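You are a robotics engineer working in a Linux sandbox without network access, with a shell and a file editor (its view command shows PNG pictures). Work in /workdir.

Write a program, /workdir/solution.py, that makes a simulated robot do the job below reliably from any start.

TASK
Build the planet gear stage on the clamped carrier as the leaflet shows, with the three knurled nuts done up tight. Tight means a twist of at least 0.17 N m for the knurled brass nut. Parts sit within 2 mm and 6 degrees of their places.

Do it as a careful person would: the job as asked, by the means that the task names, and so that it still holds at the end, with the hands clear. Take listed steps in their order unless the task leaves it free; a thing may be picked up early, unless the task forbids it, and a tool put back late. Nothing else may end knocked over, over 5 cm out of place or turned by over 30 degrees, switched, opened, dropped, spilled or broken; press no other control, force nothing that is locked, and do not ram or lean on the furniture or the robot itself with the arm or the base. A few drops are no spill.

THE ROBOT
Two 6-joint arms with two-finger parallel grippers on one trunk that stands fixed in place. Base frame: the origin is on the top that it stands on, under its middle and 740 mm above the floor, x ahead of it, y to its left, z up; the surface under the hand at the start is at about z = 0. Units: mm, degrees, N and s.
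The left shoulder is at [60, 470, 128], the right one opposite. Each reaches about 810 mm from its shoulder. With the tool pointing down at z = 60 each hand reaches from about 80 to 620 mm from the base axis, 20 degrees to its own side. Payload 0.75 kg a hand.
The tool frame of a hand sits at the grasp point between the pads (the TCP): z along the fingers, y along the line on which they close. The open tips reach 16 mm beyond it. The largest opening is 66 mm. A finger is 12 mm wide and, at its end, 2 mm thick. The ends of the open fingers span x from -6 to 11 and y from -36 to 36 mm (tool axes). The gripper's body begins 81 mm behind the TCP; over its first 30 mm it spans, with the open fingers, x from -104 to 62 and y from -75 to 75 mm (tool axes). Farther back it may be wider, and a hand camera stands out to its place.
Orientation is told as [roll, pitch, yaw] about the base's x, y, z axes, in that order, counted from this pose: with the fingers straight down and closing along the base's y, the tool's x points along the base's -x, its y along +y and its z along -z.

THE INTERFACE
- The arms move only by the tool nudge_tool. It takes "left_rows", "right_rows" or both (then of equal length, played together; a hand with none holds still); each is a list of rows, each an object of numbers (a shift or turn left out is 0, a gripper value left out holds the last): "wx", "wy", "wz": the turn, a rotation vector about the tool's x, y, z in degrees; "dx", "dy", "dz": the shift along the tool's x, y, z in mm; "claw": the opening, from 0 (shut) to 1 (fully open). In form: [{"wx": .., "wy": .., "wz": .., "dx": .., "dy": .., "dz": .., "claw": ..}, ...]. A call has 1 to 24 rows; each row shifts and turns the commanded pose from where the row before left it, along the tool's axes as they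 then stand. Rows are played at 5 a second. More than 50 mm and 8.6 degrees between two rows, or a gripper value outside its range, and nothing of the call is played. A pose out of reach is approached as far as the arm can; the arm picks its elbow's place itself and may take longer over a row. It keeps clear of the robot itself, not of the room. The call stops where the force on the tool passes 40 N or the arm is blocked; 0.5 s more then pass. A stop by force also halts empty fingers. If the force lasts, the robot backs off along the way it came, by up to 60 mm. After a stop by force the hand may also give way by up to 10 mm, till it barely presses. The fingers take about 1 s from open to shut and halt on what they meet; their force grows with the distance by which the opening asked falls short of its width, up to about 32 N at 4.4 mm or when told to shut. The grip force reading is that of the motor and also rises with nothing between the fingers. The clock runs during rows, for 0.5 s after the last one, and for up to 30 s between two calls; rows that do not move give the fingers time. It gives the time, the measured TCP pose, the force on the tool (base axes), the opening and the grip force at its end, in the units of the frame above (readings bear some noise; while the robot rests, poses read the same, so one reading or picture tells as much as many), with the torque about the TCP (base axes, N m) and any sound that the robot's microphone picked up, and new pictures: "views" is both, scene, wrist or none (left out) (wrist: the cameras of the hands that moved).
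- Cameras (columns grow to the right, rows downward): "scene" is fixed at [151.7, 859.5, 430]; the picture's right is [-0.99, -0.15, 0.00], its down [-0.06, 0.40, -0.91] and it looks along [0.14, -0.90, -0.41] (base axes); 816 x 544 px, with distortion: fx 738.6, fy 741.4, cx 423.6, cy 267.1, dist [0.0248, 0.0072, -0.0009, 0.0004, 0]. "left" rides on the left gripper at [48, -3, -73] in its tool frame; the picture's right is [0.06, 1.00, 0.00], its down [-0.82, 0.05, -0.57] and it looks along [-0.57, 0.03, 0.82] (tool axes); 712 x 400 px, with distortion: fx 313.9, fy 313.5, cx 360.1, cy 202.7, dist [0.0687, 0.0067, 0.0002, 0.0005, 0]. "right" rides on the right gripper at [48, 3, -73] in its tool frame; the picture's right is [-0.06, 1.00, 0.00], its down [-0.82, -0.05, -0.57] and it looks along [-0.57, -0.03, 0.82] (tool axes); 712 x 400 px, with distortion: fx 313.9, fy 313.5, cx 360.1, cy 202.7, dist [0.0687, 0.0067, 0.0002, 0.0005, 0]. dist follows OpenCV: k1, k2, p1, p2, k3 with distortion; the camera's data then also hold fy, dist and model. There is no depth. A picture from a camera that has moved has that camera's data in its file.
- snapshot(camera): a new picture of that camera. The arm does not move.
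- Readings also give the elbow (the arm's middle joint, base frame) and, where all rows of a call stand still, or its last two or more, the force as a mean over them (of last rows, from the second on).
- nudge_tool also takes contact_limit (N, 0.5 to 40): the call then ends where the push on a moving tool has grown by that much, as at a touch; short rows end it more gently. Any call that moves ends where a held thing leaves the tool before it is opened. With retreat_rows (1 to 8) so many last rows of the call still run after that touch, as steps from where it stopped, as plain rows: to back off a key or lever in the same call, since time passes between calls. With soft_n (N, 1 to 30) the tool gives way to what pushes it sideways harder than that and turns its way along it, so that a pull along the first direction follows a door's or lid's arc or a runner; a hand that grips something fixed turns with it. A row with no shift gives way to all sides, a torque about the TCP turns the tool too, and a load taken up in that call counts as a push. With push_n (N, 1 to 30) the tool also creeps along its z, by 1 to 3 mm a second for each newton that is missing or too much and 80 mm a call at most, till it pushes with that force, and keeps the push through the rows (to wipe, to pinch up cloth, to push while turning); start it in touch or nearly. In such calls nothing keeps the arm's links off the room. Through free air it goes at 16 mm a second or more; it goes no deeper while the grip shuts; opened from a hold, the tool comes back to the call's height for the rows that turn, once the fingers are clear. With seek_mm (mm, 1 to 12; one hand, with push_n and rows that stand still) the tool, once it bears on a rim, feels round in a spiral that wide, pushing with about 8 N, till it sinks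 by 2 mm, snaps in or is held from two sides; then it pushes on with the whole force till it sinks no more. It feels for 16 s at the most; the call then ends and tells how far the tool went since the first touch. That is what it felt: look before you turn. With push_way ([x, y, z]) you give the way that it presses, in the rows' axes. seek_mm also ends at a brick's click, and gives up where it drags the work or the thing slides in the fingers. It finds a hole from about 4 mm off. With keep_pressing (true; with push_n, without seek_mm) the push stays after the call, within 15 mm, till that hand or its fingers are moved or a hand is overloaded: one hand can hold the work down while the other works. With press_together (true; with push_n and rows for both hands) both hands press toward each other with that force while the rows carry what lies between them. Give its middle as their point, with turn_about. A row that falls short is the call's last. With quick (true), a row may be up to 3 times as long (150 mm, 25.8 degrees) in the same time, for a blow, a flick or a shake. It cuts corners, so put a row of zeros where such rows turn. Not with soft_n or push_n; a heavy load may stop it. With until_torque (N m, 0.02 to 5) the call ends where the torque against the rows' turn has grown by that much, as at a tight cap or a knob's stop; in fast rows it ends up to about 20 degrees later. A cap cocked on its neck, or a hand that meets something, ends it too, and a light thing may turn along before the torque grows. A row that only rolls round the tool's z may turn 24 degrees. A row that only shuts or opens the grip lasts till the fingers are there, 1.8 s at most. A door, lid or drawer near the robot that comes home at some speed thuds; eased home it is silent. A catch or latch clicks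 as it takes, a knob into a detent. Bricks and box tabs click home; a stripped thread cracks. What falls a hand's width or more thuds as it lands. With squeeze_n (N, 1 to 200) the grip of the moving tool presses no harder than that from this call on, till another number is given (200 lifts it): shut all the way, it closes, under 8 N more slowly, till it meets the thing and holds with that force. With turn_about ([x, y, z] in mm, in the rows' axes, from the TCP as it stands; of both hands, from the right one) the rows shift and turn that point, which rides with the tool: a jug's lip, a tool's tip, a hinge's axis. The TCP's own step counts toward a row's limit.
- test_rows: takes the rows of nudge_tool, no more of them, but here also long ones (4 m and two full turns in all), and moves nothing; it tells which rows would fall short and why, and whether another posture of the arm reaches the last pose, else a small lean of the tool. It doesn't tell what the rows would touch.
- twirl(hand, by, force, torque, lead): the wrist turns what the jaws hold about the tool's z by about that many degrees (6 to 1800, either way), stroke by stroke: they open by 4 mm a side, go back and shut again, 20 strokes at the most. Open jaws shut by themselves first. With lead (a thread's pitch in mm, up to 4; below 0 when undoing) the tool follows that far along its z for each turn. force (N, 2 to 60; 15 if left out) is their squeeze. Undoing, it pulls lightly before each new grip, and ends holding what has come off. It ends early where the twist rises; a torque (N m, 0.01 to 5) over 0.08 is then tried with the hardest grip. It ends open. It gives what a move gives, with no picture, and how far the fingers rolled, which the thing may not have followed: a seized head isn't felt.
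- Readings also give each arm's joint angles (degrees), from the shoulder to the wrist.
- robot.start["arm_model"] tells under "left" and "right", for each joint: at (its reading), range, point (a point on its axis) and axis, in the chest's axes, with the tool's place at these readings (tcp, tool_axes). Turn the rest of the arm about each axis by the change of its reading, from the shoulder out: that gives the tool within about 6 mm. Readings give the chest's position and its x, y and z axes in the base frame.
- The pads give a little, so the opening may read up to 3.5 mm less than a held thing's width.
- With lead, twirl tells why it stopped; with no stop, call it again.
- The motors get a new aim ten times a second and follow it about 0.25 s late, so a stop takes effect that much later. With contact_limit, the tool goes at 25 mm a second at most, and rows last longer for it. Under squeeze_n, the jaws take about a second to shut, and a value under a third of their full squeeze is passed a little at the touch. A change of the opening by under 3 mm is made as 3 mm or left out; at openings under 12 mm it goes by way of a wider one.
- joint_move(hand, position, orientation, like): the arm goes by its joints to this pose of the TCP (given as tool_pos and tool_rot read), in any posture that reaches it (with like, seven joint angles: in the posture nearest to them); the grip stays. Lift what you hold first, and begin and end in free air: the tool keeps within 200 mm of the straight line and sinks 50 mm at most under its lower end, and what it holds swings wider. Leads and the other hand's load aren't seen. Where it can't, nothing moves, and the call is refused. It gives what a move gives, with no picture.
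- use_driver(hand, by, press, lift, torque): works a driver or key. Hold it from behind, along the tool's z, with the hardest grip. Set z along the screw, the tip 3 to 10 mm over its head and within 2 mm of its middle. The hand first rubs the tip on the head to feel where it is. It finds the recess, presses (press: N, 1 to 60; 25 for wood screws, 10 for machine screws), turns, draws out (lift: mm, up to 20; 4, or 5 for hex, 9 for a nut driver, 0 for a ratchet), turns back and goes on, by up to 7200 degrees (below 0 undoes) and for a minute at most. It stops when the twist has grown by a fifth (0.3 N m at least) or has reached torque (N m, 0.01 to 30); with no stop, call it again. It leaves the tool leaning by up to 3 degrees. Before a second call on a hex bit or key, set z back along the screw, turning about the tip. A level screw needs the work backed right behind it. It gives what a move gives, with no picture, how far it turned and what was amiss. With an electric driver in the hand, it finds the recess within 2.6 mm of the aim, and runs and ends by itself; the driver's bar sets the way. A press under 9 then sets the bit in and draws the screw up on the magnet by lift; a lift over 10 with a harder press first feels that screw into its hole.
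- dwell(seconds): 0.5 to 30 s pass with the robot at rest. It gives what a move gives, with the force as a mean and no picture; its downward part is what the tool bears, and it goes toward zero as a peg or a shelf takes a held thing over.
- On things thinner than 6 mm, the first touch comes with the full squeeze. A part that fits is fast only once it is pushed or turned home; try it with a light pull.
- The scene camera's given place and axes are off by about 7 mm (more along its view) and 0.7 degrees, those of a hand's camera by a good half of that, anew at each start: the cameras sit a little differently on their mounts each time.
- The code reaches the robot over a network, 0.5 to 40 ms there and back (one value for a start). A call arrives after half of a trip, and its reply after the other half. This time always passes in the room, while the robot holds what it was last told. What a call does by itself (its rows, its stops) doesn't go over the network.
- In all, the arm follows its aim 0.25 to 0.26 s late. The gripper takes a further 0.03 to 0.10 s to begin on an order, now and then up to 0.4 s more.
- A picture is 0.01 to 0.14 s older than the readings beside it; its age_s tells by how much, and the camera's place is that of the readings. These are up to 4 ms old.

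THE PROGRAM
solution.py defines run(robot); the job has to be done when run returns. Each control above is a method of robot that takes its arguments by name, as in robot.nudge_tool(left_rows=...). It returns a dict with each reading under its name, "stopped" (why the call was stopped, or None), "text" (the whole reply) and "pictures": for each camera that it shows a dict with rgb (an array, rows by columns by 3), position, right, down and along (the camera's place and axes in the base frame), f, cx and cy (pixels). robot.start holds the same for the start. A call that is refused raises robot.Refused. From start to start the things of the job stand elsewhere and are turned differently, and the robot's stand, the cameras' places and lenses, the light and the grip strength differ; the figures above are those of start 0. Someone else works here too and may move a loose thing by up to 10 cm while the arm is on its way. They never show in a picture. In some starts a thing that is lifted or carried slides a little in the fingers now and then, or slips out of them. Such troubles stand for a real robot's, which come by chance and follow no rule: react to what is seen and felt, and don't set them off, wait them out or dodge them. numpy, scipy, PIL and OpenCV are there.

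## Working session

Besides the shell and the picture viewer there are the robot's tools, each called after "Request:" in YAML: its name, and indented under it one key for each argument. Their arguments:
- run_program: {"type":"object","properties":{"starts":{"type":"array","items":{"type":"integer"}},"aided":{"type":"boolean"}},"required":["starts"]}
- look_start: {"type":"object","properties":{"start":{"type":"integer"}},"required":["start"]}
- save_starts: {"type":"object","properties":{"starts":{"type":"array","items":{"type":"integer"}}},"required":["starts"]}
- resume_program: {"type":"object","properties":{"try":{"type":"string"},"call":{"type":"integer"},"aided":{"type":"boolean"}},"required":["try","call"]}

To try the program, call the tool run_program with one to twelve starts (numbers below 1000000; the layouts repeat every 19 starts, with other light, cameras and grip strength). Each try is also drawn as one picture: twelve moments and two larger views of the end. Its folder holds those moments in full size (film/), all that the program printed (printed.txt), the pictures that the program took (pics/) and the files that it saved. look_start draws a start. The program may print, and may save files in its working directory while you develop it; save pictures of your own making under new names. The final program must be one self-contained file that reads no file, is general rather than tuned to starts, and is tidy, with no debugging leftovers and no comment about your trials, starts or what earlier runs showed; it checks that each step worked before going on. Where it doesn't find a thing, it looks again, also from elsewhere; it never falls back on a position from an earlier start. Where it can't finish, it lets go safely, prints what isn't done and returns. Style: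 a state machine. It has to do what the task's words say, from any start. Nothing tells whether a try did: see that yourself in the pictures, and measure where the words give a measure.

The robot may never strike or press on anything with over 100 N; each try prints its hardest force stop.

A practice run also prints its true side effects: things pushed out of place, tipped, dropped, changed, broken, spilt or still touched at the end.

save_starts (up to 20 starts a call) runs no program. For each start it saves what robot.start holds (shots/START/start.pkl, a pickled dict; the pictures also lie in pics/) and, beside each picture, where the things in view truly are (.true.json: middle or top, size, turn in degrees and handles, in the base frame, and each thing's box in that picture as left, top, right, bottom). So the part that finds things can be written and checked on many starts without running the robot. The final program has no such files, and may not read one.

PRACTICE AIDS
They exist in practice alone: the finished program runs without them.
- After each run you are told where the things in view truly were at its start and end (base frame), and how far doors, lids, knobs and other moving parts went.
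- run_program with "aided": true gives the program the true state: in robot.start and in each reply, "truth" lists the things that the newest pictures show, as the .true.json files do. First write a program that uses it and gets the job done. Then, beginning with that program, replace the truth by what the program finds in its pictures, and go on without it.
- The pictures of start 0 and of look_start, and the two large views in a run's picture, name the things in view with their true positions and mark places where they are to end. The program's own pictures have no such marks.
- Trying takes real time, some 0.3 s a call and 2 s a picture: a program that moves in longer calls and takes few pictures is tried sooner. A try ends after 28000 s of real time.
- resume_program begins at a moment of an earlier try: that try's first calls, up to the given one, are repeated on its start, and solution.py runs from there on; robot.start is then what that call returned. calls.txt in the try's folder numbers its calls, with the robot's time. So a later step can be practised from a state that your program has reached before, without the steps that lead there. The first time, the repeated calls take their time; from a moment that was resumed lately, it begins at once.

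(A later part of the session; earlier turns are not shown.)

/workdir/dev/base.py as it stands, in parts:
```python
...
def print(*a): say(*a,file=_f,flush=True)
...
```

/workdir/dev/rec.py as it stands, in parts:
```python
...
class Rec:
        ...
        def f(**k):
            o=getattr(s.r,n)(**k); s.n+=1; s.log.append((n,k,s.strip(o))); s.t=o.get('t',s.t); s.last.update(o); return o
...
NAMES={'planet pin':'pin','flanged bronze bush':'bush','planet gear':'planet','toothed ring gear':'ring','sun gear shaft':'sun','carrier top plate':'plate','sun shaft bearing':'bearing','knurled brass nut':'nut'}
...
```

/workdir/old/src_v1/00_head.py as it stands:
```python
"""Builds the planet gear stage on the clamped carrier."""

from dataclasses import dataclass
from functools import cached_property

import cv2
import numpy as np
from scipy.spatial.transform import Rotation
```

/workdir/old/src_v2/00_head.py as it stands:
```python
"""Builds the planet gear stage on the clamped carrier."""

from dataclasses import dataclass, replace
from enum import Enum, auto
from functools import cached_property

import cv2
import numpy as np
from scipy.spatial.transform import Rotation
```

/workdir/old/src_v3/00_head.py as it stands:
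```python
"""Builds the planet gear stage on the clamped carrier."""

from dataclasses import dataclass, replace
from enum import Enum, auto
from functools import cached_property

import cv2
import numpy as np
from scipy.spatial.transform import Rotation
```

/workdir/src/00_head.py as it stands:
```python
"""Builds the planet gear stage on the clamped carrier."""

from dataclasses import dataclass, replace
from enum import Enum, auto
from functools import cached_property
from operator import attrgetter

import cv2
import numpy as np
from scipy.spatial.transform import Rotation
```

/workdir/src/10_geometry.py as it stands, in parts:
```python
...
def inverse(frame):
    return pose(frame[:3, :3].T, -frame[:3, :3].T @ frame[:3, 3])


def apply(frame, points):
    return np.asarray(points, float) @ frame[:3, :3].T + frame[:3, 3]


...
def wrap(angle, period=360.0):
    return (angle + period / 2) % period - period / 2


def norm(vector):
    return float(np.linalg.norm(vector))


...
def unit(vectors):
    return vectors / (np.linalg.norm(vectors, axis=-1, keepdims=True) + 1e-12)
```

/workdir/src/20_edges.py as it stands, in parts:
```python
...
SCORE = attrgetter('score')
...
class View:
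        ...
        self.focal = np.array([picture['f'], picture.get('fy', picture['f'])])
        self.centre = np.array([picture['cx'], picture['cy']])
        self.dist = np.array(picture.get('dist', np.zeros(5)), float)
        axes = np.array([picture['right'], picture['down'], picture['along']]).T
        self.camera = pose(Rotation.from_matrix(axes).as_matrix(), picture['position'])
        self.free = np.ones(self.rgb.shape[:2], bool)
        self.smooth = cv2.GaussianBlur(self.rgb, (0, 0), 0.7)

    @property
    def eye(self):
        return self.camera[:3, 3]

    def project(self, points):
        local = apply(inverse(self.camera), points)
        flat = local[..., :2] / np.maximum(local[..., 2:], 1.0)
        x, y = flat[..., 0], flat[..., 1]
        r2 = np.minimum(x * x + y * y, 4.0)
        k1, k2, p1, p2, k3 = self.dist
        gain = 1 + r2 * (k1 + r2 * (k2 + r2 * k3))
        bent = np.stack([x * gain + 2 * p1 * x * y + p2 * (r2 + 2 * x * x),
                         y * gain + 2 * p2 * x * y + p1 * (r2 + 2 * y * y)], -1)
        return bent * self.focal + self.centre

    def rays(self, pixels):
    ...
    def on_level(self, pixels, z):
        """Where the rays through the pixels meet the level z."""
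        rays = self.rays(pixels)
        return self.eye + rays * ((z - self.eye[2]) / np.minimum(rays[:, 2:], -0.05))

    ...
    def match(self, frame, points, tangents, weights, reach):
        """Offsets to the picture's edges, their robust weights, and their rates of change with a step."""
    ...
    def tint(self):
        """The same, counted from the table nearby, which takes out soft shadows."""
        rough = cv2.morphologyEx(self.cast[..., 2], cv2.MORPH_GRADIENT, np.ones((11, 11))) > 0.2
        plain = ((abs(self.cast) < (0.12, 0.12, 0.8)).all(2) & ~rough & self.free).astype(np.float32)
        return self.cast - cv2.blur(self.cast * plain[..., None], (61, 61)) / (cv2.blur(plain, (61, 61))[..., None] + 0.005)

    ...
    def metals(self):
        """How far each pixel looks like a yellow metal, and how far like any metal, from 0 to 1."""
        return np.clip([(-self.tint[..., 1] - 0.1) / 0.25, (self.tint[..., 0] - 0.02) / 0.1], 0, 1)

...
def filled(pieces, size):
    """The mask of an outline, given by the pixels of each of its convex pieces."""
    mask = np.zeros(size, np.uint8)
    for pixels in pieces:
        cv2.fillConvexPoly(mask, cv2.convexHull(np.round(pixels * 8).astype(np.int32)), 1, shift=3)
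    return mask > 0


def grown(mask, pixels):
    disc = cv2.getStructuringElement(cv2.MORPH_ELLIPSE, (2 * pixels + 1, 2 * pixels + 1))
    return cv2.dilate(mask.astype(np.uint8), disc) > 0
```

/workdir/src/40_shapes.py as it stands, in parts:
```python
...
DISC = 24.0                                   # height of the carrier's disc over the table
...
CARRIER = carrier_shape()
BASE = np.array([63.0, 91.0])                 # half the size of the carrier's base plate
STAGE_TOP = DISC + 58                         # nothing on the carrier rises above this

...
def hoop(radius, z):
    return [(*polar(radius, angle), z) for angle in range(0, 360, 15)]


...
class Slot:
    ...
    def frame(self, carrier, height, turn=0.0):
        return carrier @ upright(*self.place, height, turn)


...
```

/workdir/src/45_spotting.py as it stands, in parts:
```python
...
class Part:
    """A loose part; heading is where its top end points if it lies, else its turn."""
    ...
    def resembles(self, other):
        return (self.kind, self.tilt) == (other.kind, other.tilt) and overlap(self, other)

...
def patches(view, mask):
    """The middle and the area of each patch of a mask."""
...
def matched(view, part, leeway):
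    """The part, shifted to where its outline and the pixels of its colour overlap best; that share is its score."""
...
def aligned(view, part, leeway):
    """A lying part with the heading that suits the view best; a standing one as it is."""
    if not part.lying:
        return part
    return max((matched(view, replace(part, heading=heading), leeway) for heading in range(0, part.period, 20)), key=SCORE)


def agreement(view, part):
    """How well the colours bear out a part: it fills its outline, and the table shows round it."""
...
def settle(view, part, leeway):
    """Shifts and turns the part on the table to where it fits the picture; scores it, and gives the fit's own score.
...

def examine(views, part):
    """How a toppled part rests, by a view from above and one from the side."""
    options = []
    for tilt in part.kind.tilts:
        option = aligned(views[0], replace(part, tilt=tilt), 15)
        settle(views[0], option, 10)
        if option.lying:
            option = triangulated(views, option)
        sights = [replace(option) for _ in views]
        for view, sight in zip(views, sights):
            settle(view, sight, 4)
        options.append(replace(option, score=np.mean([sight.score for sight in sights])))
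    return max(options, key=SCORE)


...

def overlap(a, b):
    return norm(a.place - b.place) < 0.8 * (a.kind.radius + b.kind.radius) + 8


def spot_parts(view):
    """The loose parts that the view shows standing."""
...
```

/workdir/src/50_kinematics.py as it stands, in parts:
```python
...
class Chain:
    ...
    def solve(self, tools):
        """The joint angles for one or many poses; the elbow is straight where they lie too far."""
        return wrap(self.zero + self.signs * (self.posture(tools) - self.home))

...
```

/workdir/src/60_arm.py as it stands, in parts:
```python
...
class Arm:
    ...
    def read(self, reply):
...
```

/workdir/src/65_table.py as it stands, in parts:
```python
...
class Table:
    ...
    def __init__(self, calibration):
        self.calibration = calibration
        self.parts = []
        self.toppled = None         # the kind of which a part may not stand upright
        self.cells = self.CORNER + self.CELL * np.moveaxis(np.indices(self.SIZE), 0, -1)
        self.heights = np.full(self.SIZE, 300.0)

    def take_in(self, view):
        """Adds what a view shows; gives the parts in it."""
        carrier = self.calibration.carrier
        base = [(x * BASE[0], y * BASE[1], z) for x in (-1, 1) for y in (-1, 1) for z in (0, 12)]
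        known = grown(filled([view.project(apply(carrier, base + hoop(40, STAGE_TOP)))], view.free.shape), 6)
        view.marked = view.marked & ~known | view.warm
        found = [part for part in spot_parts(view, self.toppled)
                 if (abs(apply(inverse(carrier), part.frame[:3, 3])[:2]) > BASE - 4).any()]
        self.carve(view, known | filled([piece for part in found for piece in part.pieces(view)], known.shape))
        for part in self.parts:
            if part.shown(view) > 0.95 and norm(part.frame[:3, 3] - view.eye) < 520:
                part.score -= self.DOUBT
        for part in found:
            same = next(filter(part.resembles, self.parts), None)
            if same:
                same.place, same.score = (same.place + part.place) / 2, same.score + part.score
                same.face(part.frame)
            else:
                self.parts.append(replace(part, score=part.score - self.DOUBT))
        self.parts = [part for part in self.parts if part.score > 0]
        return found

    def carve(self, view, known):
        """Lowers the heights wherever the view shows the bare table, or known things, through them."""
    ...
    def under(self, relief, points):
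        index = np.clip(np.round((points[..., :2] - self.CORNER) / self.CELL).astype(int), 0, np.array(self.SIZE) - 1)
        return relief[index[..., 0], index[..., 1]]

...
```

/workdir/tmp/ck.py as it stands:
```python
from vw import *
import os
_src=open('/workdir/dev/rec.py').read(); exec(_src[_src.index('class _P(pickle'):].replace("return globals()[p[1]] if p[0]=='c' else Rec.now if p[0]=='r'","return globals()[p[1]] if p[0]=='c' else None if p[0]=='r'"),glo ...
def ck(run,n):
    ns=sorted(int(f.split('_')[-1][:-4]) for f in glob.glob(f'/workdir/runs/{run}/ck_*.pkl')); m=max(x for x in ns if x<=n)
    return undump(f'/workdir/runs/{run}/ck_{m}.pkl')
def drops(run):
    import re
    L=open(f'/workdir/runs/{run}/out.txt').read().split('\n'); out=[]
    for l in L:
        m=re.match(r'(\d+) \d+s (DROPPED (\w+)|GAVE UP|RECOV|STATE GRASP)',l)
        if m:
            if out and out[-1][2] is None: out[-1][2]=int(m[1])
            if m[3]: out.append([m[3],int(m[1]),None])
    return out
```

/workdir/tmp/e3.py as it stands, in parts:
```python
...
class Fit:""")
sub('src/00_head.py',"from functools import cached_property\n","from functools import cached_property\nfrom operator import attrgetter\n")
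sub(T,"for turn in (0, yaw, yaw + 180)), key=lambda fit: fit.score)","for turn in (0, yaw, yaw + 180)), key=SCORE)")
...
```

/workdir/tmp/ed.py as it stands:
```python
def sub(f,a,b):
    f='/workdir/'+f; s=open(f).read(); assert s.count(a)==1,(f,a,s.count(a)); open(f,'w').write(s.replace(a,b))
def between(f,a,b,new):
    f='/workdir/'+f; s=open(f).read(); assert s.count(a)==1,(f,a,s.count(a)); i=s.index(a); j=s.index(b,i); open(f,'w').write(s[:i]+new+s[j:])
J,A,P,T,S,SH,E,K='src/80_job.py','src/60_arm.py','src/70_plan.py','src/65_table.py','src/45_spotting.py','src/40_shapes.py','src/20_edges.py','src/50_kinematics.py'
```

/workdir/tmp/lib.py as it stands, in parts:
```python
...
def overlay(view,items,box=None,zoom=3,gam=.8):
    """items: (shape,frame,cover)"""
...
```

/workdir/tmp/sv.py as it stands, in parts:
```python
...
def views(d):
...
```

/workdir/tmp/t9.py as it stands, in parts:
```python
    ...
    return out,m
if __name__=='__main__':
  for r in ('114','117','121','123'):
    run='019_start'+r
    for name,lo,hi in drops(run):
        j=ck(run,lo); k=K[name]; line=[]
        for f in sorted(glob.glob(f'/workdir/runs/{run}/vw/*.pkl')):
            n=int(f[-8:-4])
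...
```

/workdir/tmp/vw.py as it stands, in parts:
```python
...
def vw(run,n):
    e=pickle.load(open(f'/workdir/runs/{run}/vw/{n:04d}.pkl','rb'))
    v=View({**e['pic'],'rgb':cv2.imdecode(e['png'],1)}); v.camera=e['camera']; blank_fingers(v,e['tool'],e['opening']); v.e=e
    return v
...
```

```bash
cd /workdir; cat > tmp/e6.py <<'E'
from ed import *
sub(SH,'''    @property
    def grey(self):''','''    @property
    def area(self):
        """About how much of the table it covers when it has fallen."""
        side = sum(2 * radius * (z1 - z0) for radius, z0, z1 in self.profile)
        return side if self.height > self.radius else np.pi * (self.radius ** 2 - self.bore ** 2)

    @property
    def grey(self):''')
sub(T,'''        self.parts = []
        self.toppled = None         # the kind of which a part may not stand upright
''','''        self.parts = []
        self.built = CARRIER        # with what has been fitted to it
        self.fitted = []
        self.stray = None           # the kind of which a part has fallen, or has been moved
        self.leads, self.blanks = [], []        # where it may be, and where it has been looked for in vain
''')
sub(T,'''        found = [part for part in spot_parts(view, self.toppled)
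                 if (abs(apply(inverse(carrier), part.frame[:3, 3])[:2]) > BASE - 4).any()]
''','''        found = [part for part in spot_parts(view) if not self.on_carrier(part.place)]
        for lead in self.traces(view) if self.stray else ():
            self.add_lead(lead)
''')
sub(T,'''            else:
                self.parts.append(replace(part, score=part.score - self.DOUBT))
        self.parts = [part for part in self.parts if part.score > 0]
        return found
''','''            elif part.kind is self.stray:
                self.add_lead(replace(part))
            else:
                self.parts.append(replace(part, score=part.score - self.DOUBT))
        self.parts = [part for part in self.parts if part.score > 0]
        return found

    def on_carrier(self, place):
        return (abs(apply(inverse(self.calibration.carrier), [*place, 0])[:2]) < BASE - 4).all()

    def lose(self, kind):
        self.stray, self.leads, self.blanks = kind, [], []

    def add_lead(self, lead):
        same = next((other for other in self.leads if norm(other.place - lead.place) < 30), None)
        if same:
            same.score += lead.score
        elif all(norm(place - lead.place) > 25 for place in self.blanks):
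            self.leads.append(lead)

    def blank_known(self, view, kind, but=None):
        """Takes from the view's free pixels those of known things that have the colour of a kind of part."""
        parts = [part for part in self.parts + self.fitted if part.score > 0.5 and (kind.grey or not part.kind.grey)]
        pieces = [piece for part in parts if not (but and but.resembles(part)) for piece in part.pieces(view)]
        for x, y, _, radius, z0, z1 in CARRIER.tubes if kind.grey else ():
            pieces.append(view.project(apply(self.calibration.carrier, np.add(hoop(radius, z0) + hoop(radius, z1), (x, y, 0)))))
        return view.without(grown(filled(pieces, view.free.shape), 4))

    def traces(self, view):
        """Where the view shows the stray part's colour in a place that was seen bare before; scored by their size."""
        kind, view = self.stray, self.blank_known(view, self.stray)
        mask = (view.metals[int(kind.grey)] > 0.7) & (view.tint[..., 2] > -1.3) & view.free
        pixels = np.argwhere(mask)[:, ::-1]
        for level in self.LEVELS if len(pixels) else ():
            if level < view.eye[2] - 40:
                mask[tuple(pixels[self.under(self.heights, view.on_level(pixels, level + 3)) > level + 12].T[::-1])] = False
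        for pixel, area in patches(view, cv2.morphologyEx(mask.astype(np.uint8), cv2.MORPH_OPEN, np.ones((2, 2))) > 0):
            ray = np.array([view.on_level(pixel, level + 8)[0] for level in range(60, -1, -4)])
            point = ray[np.argmax(self.support(ray) > ray[:, 2] - 10)]
            distance = norm(point - view.eye)
            size = area * (distance / view.focal[0]) ** 2 / kind.area
            if distance < 520 and 0.15 < size < 3:
                yield Part(kind, 0, point[:2], score=min(size, 1 / size), level=self.support(point))

    def support(self, points):
        """The height of the carrier's broad surfaces, or of the table, under these points."""
        local = apply(inverse(self.calibration.carrier), points)
        levels = BASE_TOP * (abs(local[..., :2]) < BASE).all(-1)
        for x, y, inner, outer, _, top in self.built.tubes[self.built.tubes[:, 3] > 11]:
            apart = np.hypot(local[..., 0] - x, local[..., 1] - y)
            levels = np.maximum(levels, top * (apart < outer) * (apart >= inner))
        return levels
''')
sub(SH,"STAGE_TOP = DISC + 58 ","BASE_TOP = 10.0\nSTAGE_TOP = DISC + 58 ")
sub(E,'''    def project(self, points):''','''    def without(self, mask):
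        """The same view with fewer free pixels."""
        view = copy(self)
        view.tint, view.free = self.tint, self.free & ~mask
        return view

    def project(self, points):''')
sub('src/00_head.py',"from dataclasses","from copy import copy\nfrom dataclasses")
between(S,"def examine(views, part):","def overlap(a, b):",'''def examine(views, lead):
    """How a stray part rests, by a view from above and one from the side."""
    options = []
    for tilt in lead.kind.tilts:
        option = aligned(views[0], replace(lead, tilt=tilt), 25)
        settle(views[0], option, 10)
        option = triangulated(views, option)
        sights = [replace(option) for _ in views]
        for view, sight in zip(views, sights):
            settle(view, sight, 4)
        options.append(replace(option, score=np.mean([sight.score for sight in sights])))
    return max(options, key=SCORE)


def triangulated(views, part):
    """The part with the height, and if it lies the tilt and the heading, that suit all views."""
    def fitted(tilt, turn, leeway=4):
        return [matched(view, replace(sight, tilt=sight.tilt + tilt, heading=sight.heading + turn), leeway)
                for view, sight in zip(views, sights)]

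    sights = [replace(part) for _ in views]
    if part.lying:
        sights = fitted(0, 0, 20)
        for step in (14, 14, 7, 7, 3):
            steps = [(0, 0), (step, 0), (-step, 0), (0, step / 2), (0, -step / 2)]
            sights = max((fitted(*change) for change in steps), key=lambda fits: sum(map(SCORE, fits)))
    else:
        settle(views[1], sights[1], 12)
    rays = [unit(sight.middle[:3, 3] - view.eye) for view, sight in zip(views, sights)]
    across = [np.eye(3) - np.outer(ray, ray) for ray in rays]
    middle = np.linalg.solve(sum(across) + 1e-4 * np.eye(3), sum(matrix @ view.eye for matrix, view in zip(across, views)))
    seen = sights[0]
    level, tilt = seen.level + middle[2] - seen.middle[2, 3], min(part.kind.tilts, key=lambda tilt: abs(tilt - seen.tilt))
    if abs(level - part.level) < 6 and abs(tilt - seen.tilt) < 15:
        return replace(seen, place=middle[:2], tilt=tilt)
    return replace(seen, place=middle[:2], level=max(level, 0.0))


''')
sub(S,'''    """A lying part with the heading that suits the view best; a standing one as it is."""
    if not part.lying:
        return part
    return max((matched(view, replace(part, heading=heading), leeway) for heading in range(0, part.period, 20)), key=SCORE)
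''','''    """The part with the heading and the place that suit the view best."""
    turns = range(0, part.period if part.lying else 1, 15)
    return max((matched(view, replace(part, heading=heading), leeway) for heading in turns), key=SCORE)
''')
E
cd tmp; python e6.py; cat > t10.py <<'E'
from ck import *
import re
def table(run,n,kind):
    j=ck(run,n); t=j.table; t.built=CARRIER; t.fitted=[]; t.lose(kind); t.parts=[p for p in t.parts if not p.tilt]; return t
def pairs(run):
    L=open(f'/workdir/runs/{run}/out.txt').read().split('\n'); fs=sorted(int(f[-8:-4]) for f in glob.glob(f'/workdir/runs/{run}/vw/*.pkl')); last=None
    D=drops(run)
    for l in L:
        m=re.match(r'(\d+) \d+s   EXAMINED (\w+) (\d+)',l)
        if m:
            n=int(m[1]); yield fs[fs.index(n)-1],n,m[2],max([d[1] for d in D if d[1]<n])
if __name__=='__main__':
  seen=set()
  for r in ('114','117','121','123'):
    run='019_start'+r
    for a,b,name,lo in pairs(run):
        k=K[name]; t=table(run,lo,k); V=[vw(run,a),vw(run,b)]; aim=V[0].e['part'][2]
        key=(r,name,tuple(np.round(aim/15)))
        if key in seen: continue
        seen.add(key)
        T=[x for v in V for x in v.e['truth'] if NAMES.get(x['name'])==name and norm(x['centre'][:2]-aim)<45]
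        leads=[l for l in t.traces(V[0]) if norm(l.place-aim)<50]
        s=''
        if leads:
            lead=max(leads,key=SCORE); p=examine([t.blank_known(v,k) for v in V],lead)
            s='lead %.2f l%.0f -> %d h%d l%.0f s%.2f'%(lead.score,lead.level,p.tilt,wrap(p.heading),p.level,p.score)+(' '+str((p.middle[:3,3]-T[0]['centre']).round()) if T else '')
        print(r,a,name,(T[0]['tilt'],T[0]['yaw']) if T else '-',s)
E
python t10.py
```

```text
114 176 nut (180, -13.0) lead 0.51 l0 -> 180 h0 l0 s0.53 [ 0. -3.  0.]
114 233 nut (180, -15.0) lead 0.16 l0 -> 180 h0 l0 s0.52 [ 2. -2.  0.]
114 253 sun (90, -109.0) lead 1.00 l0 -> 90 h-18 l0 s0.58 [ 1. -4. -1.]
114 265 sun (108, -119.0) lead 0.86 l0 -> 107 h-36 l0 s0.56 [ 1. -4. -0.]
114 285 sun (90, -127.0) lead 0.98 l0 -> 90 h-36 l0 s0.63 [ 1. -3. -1.]
114 311 sun (108, -23.0) lead 0.84 l0 -> 107 h141 l0 s0.58 [ 0. -3. -0.]
114 327 sun (90, 10.0) lead 0.92 l0 -> 90 h100 l0 s0.58 [ 1. -3. -0.]
114 343 sun (90, 8.0) lead 0.82 l0 -> 90 h96 l0 s0.56 [ 1. -3.  0.]
114 383 sun - lead 0.34 l10 -> 0 h0 l0 s0.10
117 128 bush (0, -131.0) lead 0.99 l0 -> 0 h0 l0 s0.67 [-1. -2. -0.]
117 141 bush (0, -133.0) lead 0.98 l0 -> 0 h0 l0 s0.73 [ 1. -2. -0.]
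117 190 nut (90, 114.0) lead 0.94 l0 -> 90 h-156 l0 s0.79 [ 3.  1. -0.]
117 230 nut (64, 67.0) lead 0.77 l0 -> 65 h174 l0 s0.72 [ 3.  2. -0.]
117 253 nut (90, 71.0) lead 0.89 l0 -> 90 h162 l0 s0.61 [3. 2. 0.]
117 282 sun (108, -29.0) lead 0.93 l0 -> 107 h-130 l0 s0.52 [ 1.  0. -0.]
117 299 sun (90, -141.0) lead 0.98 l0 -> 90 h129 l0 s0.63 [3. 2. 0.]
117 338 sun - lead 0.21 l0 -> 149 h-105 l41 s0.25
117 367 sun (90, -56.0) lead 0.59 l0 -> 90 h32 l0 s0.26 [ 6.  3. -1.]
121 40 pin (90, -118.0) lead 0.82 l0 -> 90 h150 l0 s0.52 [ 5. -1.  0.]
121 65 pin (90, -28.0) lead 0.77 l0 -> 90 h63 l0 s0.60 [ 5. -2.  0.]
121 93 pin - 
121 100 pin (90, -165.0) lead 0.77 l0 -> 90 h105 l0 s0.57 [ 4. -2.  0.]
121 121 pin (90, -28.0) lead 0.74 l0 -> 90 h61 l0 s0.54 [ 5. -3.  0.]
121 161 bush (102, 81.0) lead 0.94 l0 -> 101 h-1 l0 s0.68 [ 3. -2.  0.]
121 185 bush (102, 108.0) lead 0.98 l0 -> 101 h160 l0 s0.65 [ 3. -2.  0.]
121 198 bush (102, -1.0) lead 0.96 l0 -> 101 h52 l0 s0.74 [ 4. -3.  0.]
121 229 bush (102, 61.0) lead 1.00 l0 -> 101 h149 l0 s0.60 [ 3. -4.  0.]
121 284 nut (90, -139.0) lead 0.67 l0 -> 90 h128 l0 s0.68 [ 5. -3. -0.]
121 322 nut (64, -119.0) lead 0.76 l0 -> 65 h-38 l0 s0.67 [ 5. -2. -0.]
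121 339 nut (90, 10.0) lead 0.89 l0 -> 90 h100 l0 s0.77 [ 6. -2. -0.]
121 396 sun - lead 0.22 l10 -> 0 h0 l0 s0.21
121 454 bearing (0, 50.0) lead 0.72 l0 -> 0 h0 l0 s0.83 [1. 1. 0.]
123 41 pin (68, 127.0) lead 0.88 l0 -> 118 h45 l0 s0.31 [6. 2. 3.]
123 46 pin (68, 127.0) lead 0.87 l0 -> 108 h48 l2 s0.30 [6. 2. 2.]
123 209 nut (90, -18.0) lead 1.00 l0 -> 90 h-108 l0 s0.54 [ 9.  3. -0.]
123 232 nut (180, -60.0) lead 0.88 l0 -> 180 h0 l0 s0.58 [9. 3. 0.]
123 247 nut (90, -151.0) lead 0.99 l0 -> 90 h120 l0 s0.79 [10.  4.  0.]
123 271 nut (64, -91.0) lead 0.78 l0 -> 65 h11 l0 s0.57 [ 8.  5. -0.]
123 310 sun (108, -139.0) lead 0.91 l0 -> 107 h131 l0 s0.67 [ 8.  2. -0.]
123 325 sun (90, 60.0) lead 0.93 l0 -> 90 h-29 l0 s0.50 [ 9.  2. -1.]
123 339 sun (90, 59.0) lead 0.93 l0 -> 90 h-28 l0 s0.52 [10.  2.  0.]
123 394 bearing (90, 64.0) lead 0.46 l0 -> 90 h159 l9 s0.28 [4. 1. 9.]
123 396 bearing - lead 0.51 l0 -> 94 h53 l0 s0.25
123 420 bearing - 
```

```bash
cd /workdir/tmp; rm -f a.png; cat > t11.py <<'E'
from t10 import *
out=[]
for r,a0 in (('117',367),('123',41),('123',394),('117',338),('121',396)):
    run='019_start'+r
    for a,b,name,lo in pairs(run):
        if a!=a0: continue
        k=K[name]; t=table(run,lo,k); V=[vw(run,a),vw(run,b)]; aim=V[0].e['part'][2]
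        lead=max([l for l in t.traces(V[0]) if norm(l.place-aim)<50],key=SCORE); W=[t.blank_known(v,k) for v in V]; p=examine(W,lead); col=[]
        for v in W:
            q=replace(p); f=settle(v,q,4); c=v.project(q.middle[:3,3]); s=50*v.focal[0]/norm(q.middle[:3,3]-v.eye)
            v.rgb=np.where(v.free[...,None],v.rgb,v.rgb*.4)
            im=cv2.resize(overlay(v,[(q.shape,q.middle)],box=(c[0]-s,c[1]-s,c[0]+s,c[1]+s),zoom=280),(280,280)); cv2.putText(im,'%s %d fit %.2f agr %.2f'%(r,a,f,agreement(v,q)),(3,15),0,.5,(0,0,255)); col.append(im)
        out.append(np.vstack(col))
cv2.imwrite('a.png',np.hstack(out))
E
python t11.py
```

```text
(no output)
```

View /workdir/tmp/a.png

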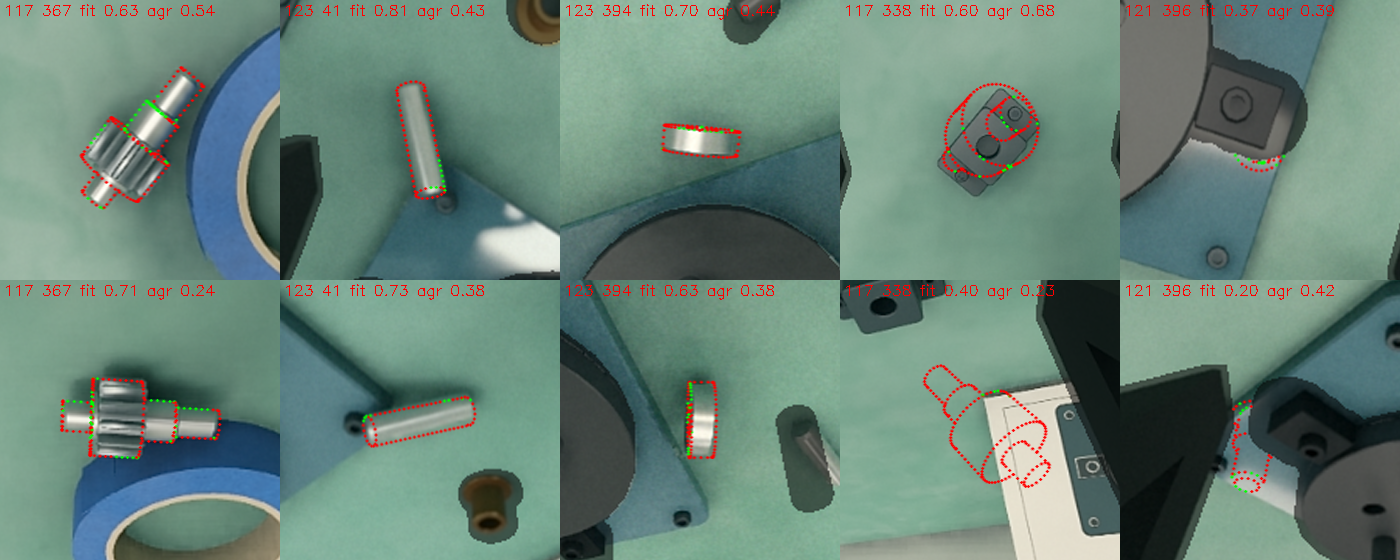

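```bash
cd /workdir; cat > tmp/e7.py <<'E'
from ed import *
between(S,"        sights = [replace(option) for _ in views]\n        for view, sight","def triangulated(",'''        fit = np.prod([settle(view, replace(option), 4) for view in views]) ** (0.5 if option.lying else 0.3)
        propped = option.tilt not in lead.kind.tilts or option.level != lead.level
        options.append(replace(option, score=fit * (0.88 if propped else 1)))
    return max(options, key=SCORE)


''')
E
cd tmp; python e7.py; sed -i "s/^        print(r,a,name/        if leads: s+='  '+str([(t_,round(float(examine([t.blank_known(v,k) for v in V],replace(lead,kind=replace(k,tilts=(t_,)))).score),2)) for t_ in k.tilts])\n        print(r,a,name/" t10.py; python t10.py | sed 's/lead [0-9.]* l[0-9]* //' | cut -c1-140
```

```text
114 176 nut (180, -13.0) -> 180 h0 l0 s0.71 [ 0. -3.  0.]  [(0, 0.53), (90, 0.55), (65, 0.56), (180, 0.71)]
114 233 nut (180, -15.0) -> 180 h0 l0 s0.72 [ 2. -2.  0.]  [(0, 0.7), (90, 0.57), (65, 0.48), (180, 0.72)]
114 253 sun (90, -109.0) -> 90 h-18 l0 s0.81 [ 1. -4. -1.]  [(0, 0.47), (90, 0.81), (107, 0.79)]
114 265 sun (108, -119.0) -> 107 h-36 l0 s0.67 [ 1. -4. -0.]  [(0, 0.49), (90, 0.68), (107, 0.67)]
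114 285 sun (90, -127.0) -> 90 h-36 l0 s0.80 [ 1. -3. -1.]  [(0, 0.42), (90, 0.8), (107, 0.71)]
114 311 sun (108, -23.0) -> 107 h141 l0 s0.71 [ 0. -3. -0.]  [(0, 0.46), (90, 0.7), (107, 0.71)]
114 327 sun (90, 10.0) -> 90 h97 l0 s0.76 [ 1. -3.  0.]  [(0, 0.46), (90, 0.75), (107, 0.73)]
114 343 sun (90, 8.0) -> 90 h97 l0 s0.75 [ 1. -3.  0.]  [(0, 0.33), (90, 0.75), (107, 0.73)]
114 383 sun - -> 0 h0 l0 s0.31  [(0, 0.31), (90, 0.09), (107, 0.12)]
117 128 bush (0, -131.0) -> 0 h0 l0 s0.84 [-1. -2. -0.]  [(0, 0.84), (101, 0.57), (180, 0.55)]
117 141 bush (0, -133.0) -> 0 h0 l0 s0.77 [ 1. -2. -0.]  [(0, 0.77), (101, 0.58), (180, 0.36)]
117 190 nut (90, 114.0) -> 90 h-156 l0 s0.89 [ 3.  1. -0.]  [(0, 0.55), (90, 0.89), (65, 0.76), (180, 0.53)]
117 230 nut (64, 67.0) -> 65 h174 l0 s0.92 [ 3.  2. -0.]  [(0, 0.5), (90, 0.81), (65, 0.92), (180, 0.46)]
117 253 nut (90, 71.0) -> 90 h162 l0 s0.85 [3. 2. 0.]  [(0, 0.5), (90, 0.85), (65, 0.74), (180, 0.53)]
117 282 sun (108, -29.0) -> 107 h-130 l0 s0.75 [ 1.  0. -0.]  [(0, 0.45), (90, 0.75), (107, 0.75)]
117 299 sun (90, -141.0) -> 90 h129 l0 s0.84 [3. 2. 0.]  [(0, 0.5), (90, 0.83), (107, 0.73)]
117 338 sun - -> 149 h-105 l41 s0.43  [(0, 0.31), (90, 0.42), (107, 0.43)]
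117 367 sun (90, -56.0) -> 90 h35 l0 s0.67 [ 6.  3. -1.]  [(0, 0.5), (90, 0.67), (107, 0.66)]
121 40 pin (90, -118.0) -> 90 h150 l0 s0.77 [ 5. -1.  0.]  [(0, 0.4), (90, 0.77)]
121 65 pin (90, -28.0) -> 90 h63 l0 s0.78 [ 5. -2.  0.]  [(0, 0.31), (90, 0.78)]
121 93 pin - 
121 100 pin (90, -165.0) -> 90 h105 l0 s0.73 [ 4. -2.  0.]  [(0, 0.31), (90, 0.73)]
121 121 pin (90, -28.0) -> 90 h61 l0 s0.72 [ 5. -3.  0.]  [(0, 0.35), (90, 0.72)]
121 161 bush (102, 81.0) -> 101 h-1 l0 s0.85 [ 3. -2.  0.]  [(0, 0.48), (101, 0.85), (180, 0.48)]
121 185 bush (102, 108.0) -> 101 h160 l0 s0.85 [ 3. -2.  0.]  [(0, 0.48), (101, 0.85), (180, 0.45)]
121 198 bush (102, -1.0) -> 101 h52 l0 s0.85 [ 4. -3.  0.]  [(0, 0.5), (101, 0.85), (180, 0.48)]
121 229 bush (102, 61.0) -> 101 h149 l0 s0.87 [ 3. -4.  0.]  [(0, 0.43), (101, 0.87), (180, 0.41)]
121 284 nut (90, -139.0) -> 90 h130 l0 s0.74 [ 4. -3. -0.]  [(0, 0.51), (90, 0.74), (65, 0.65), (180, 0.48)]
121 322 nut (64, -119.0) -> 65 h-39 l0 s0.91 [ 5. -2. -0.]  [(0, 0.51), (90, 0.79), (65, 0.91), (180, 0.53)]
121 339 nut (90, 10.0) -> 90 h100 l0 s0.91 [ 6. -2. -0.]  [(0, 0.47), (90, 0.91), (65, 0.8), (180, 0.47)]
121 396 sun - -> 0 h0 l0 s0.40  [(0, 0.4), (90, 0.38), (107, 0.39)]
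121 454 bearing (0, 50.0) -> 0 h0 l0 s0.85 [1. 1. 0.]  [(0, 0.85), (90, 0.66)]
123 41 pin (68, 127.0) -> 118 h45 l0 s0.67 [6. 2. 3.]  [(0, 0.37), (90, 0.67)]
123 46 pin (68, 127.0) -> 108 h48 l2 s0.66 [6. 2. 2.]  [(0, 0.3), (90, 0.66)]
123 209 nut (90, -18.0) -> 90 h-108 l0 s0.81 [ 9.  3. -0.]  [(0, 0.52), (90, 0.81), (65, 0.71), (180, 0.4)]
123 232 nut (180, -60.0) -> 90 h-41 l0 s0.74 [8. 5. 1.]  [(0, 0.66), (90, 0.74), (65, 0.73), (180, 0.73)]
123 247 nut (90, -151.0) -> 90 h120 l0 s0.84 [10.  4.  0.]  [(0, 0.49), (90, 0.84), (65, 0.73), (180, 0.48)]
123 271 nut (64, -91.0) -> 65 h12 l0 s0.93 [ 8.  5. -0.]  [(0, 0.51), (90, 0.81), (65, 0.93), (180, 0.5)]
123 310 sun (108, -139.0) -> 107 h131 l0 s0.78 [ 8.  2. -0.]  [(0, 0.58), (90, 0.77), (107, 0.78)]
123 325 sun (90, 60.0) -> 90 h-30 l0 s0.83 [ 9.  2. -1.]  [(0, 0.51), (90, 0.83), (107, 0.8)]
123 339 sun (90, 59.0) -> 90 h-30 l0 s0.82 [9. 2. 0.]  [(0, 0.52), (90, 0.81), (107, 0.71)]
123 394 bearing (90, 64.0) -> 90 h159 l9 s0.59 [4. 1. 9.]  [(0, 0.29), (90, 0.59)]
123 396 bearing - -> 94 h53 l0 s0.55  [(0, 0.52), (90, 0.55)]
123 420 bearing - 
```

```bash
cd /workdir && ls && wc -l src/* dev/* && cat mk.sh && cat tmp/ed.py
```

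```text
dev
mk.sh
old
pics
runs
shots
solution.py
src
start0
tmp
    12 src/00_head.py
    99 src/10_geometry.py
   300 src/20_edges.py
    61 src/30_fingers.py
   165 src/40_shapes.py
   204 src/45_spotting.py
   150 src/50_kinematics.py
   243 src/60_arm.py
   210 src/65_table.py
   192 src/70_plan.py
   579 src/80_job.py
   100 dev/base.py
    19 dev/drops.py
    30 dev/drops2.py
    27 dev/e1.py
    40 dev/e2.py
    29 dev/e3.py
   109 dev/e4.py
   176 dev/e5.py
    36 dev/e6.py
    46 dev/e7.py
    68 dev/e8.py
    26 dev/grips.py
    80 dev/hooks.py
    12 dev/nuts.py
    52 dev/rec.py
     1 dev/resume.txt
  3066 total
#!/bin/sh
# usage: mk.sh devfile...  (dev build) 
cd /workdir && cat src/[0-9]*.py "$@" > solution.py && python -c "import ast;ast.parse(open('solution.py').read())"
def sub(f,a,b):
    f='/workdir/'+f; s=open(f).read(); assert s.count(a)==1,(f,a,s.count(a)); open(f,'w').write(s.replace(a,b))
def between(f,a,b,new):
    f='/workdir/'+f; s=open(f).read(); assert s.count(a)==1,(f,a,s.count(a)); i=s.index(a); j=s.index(b,i); open(f,'w').write(s[:i]+new+s[j:])
J,A,P,T,S,SH,E,K='src/80_job.py','src/60_arm.py','src/70_plan.py','src/65_table.py','src/45_spotting.py','src/40_shapes.py','src/20_edges.py','src/50_kinematics.py'
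```

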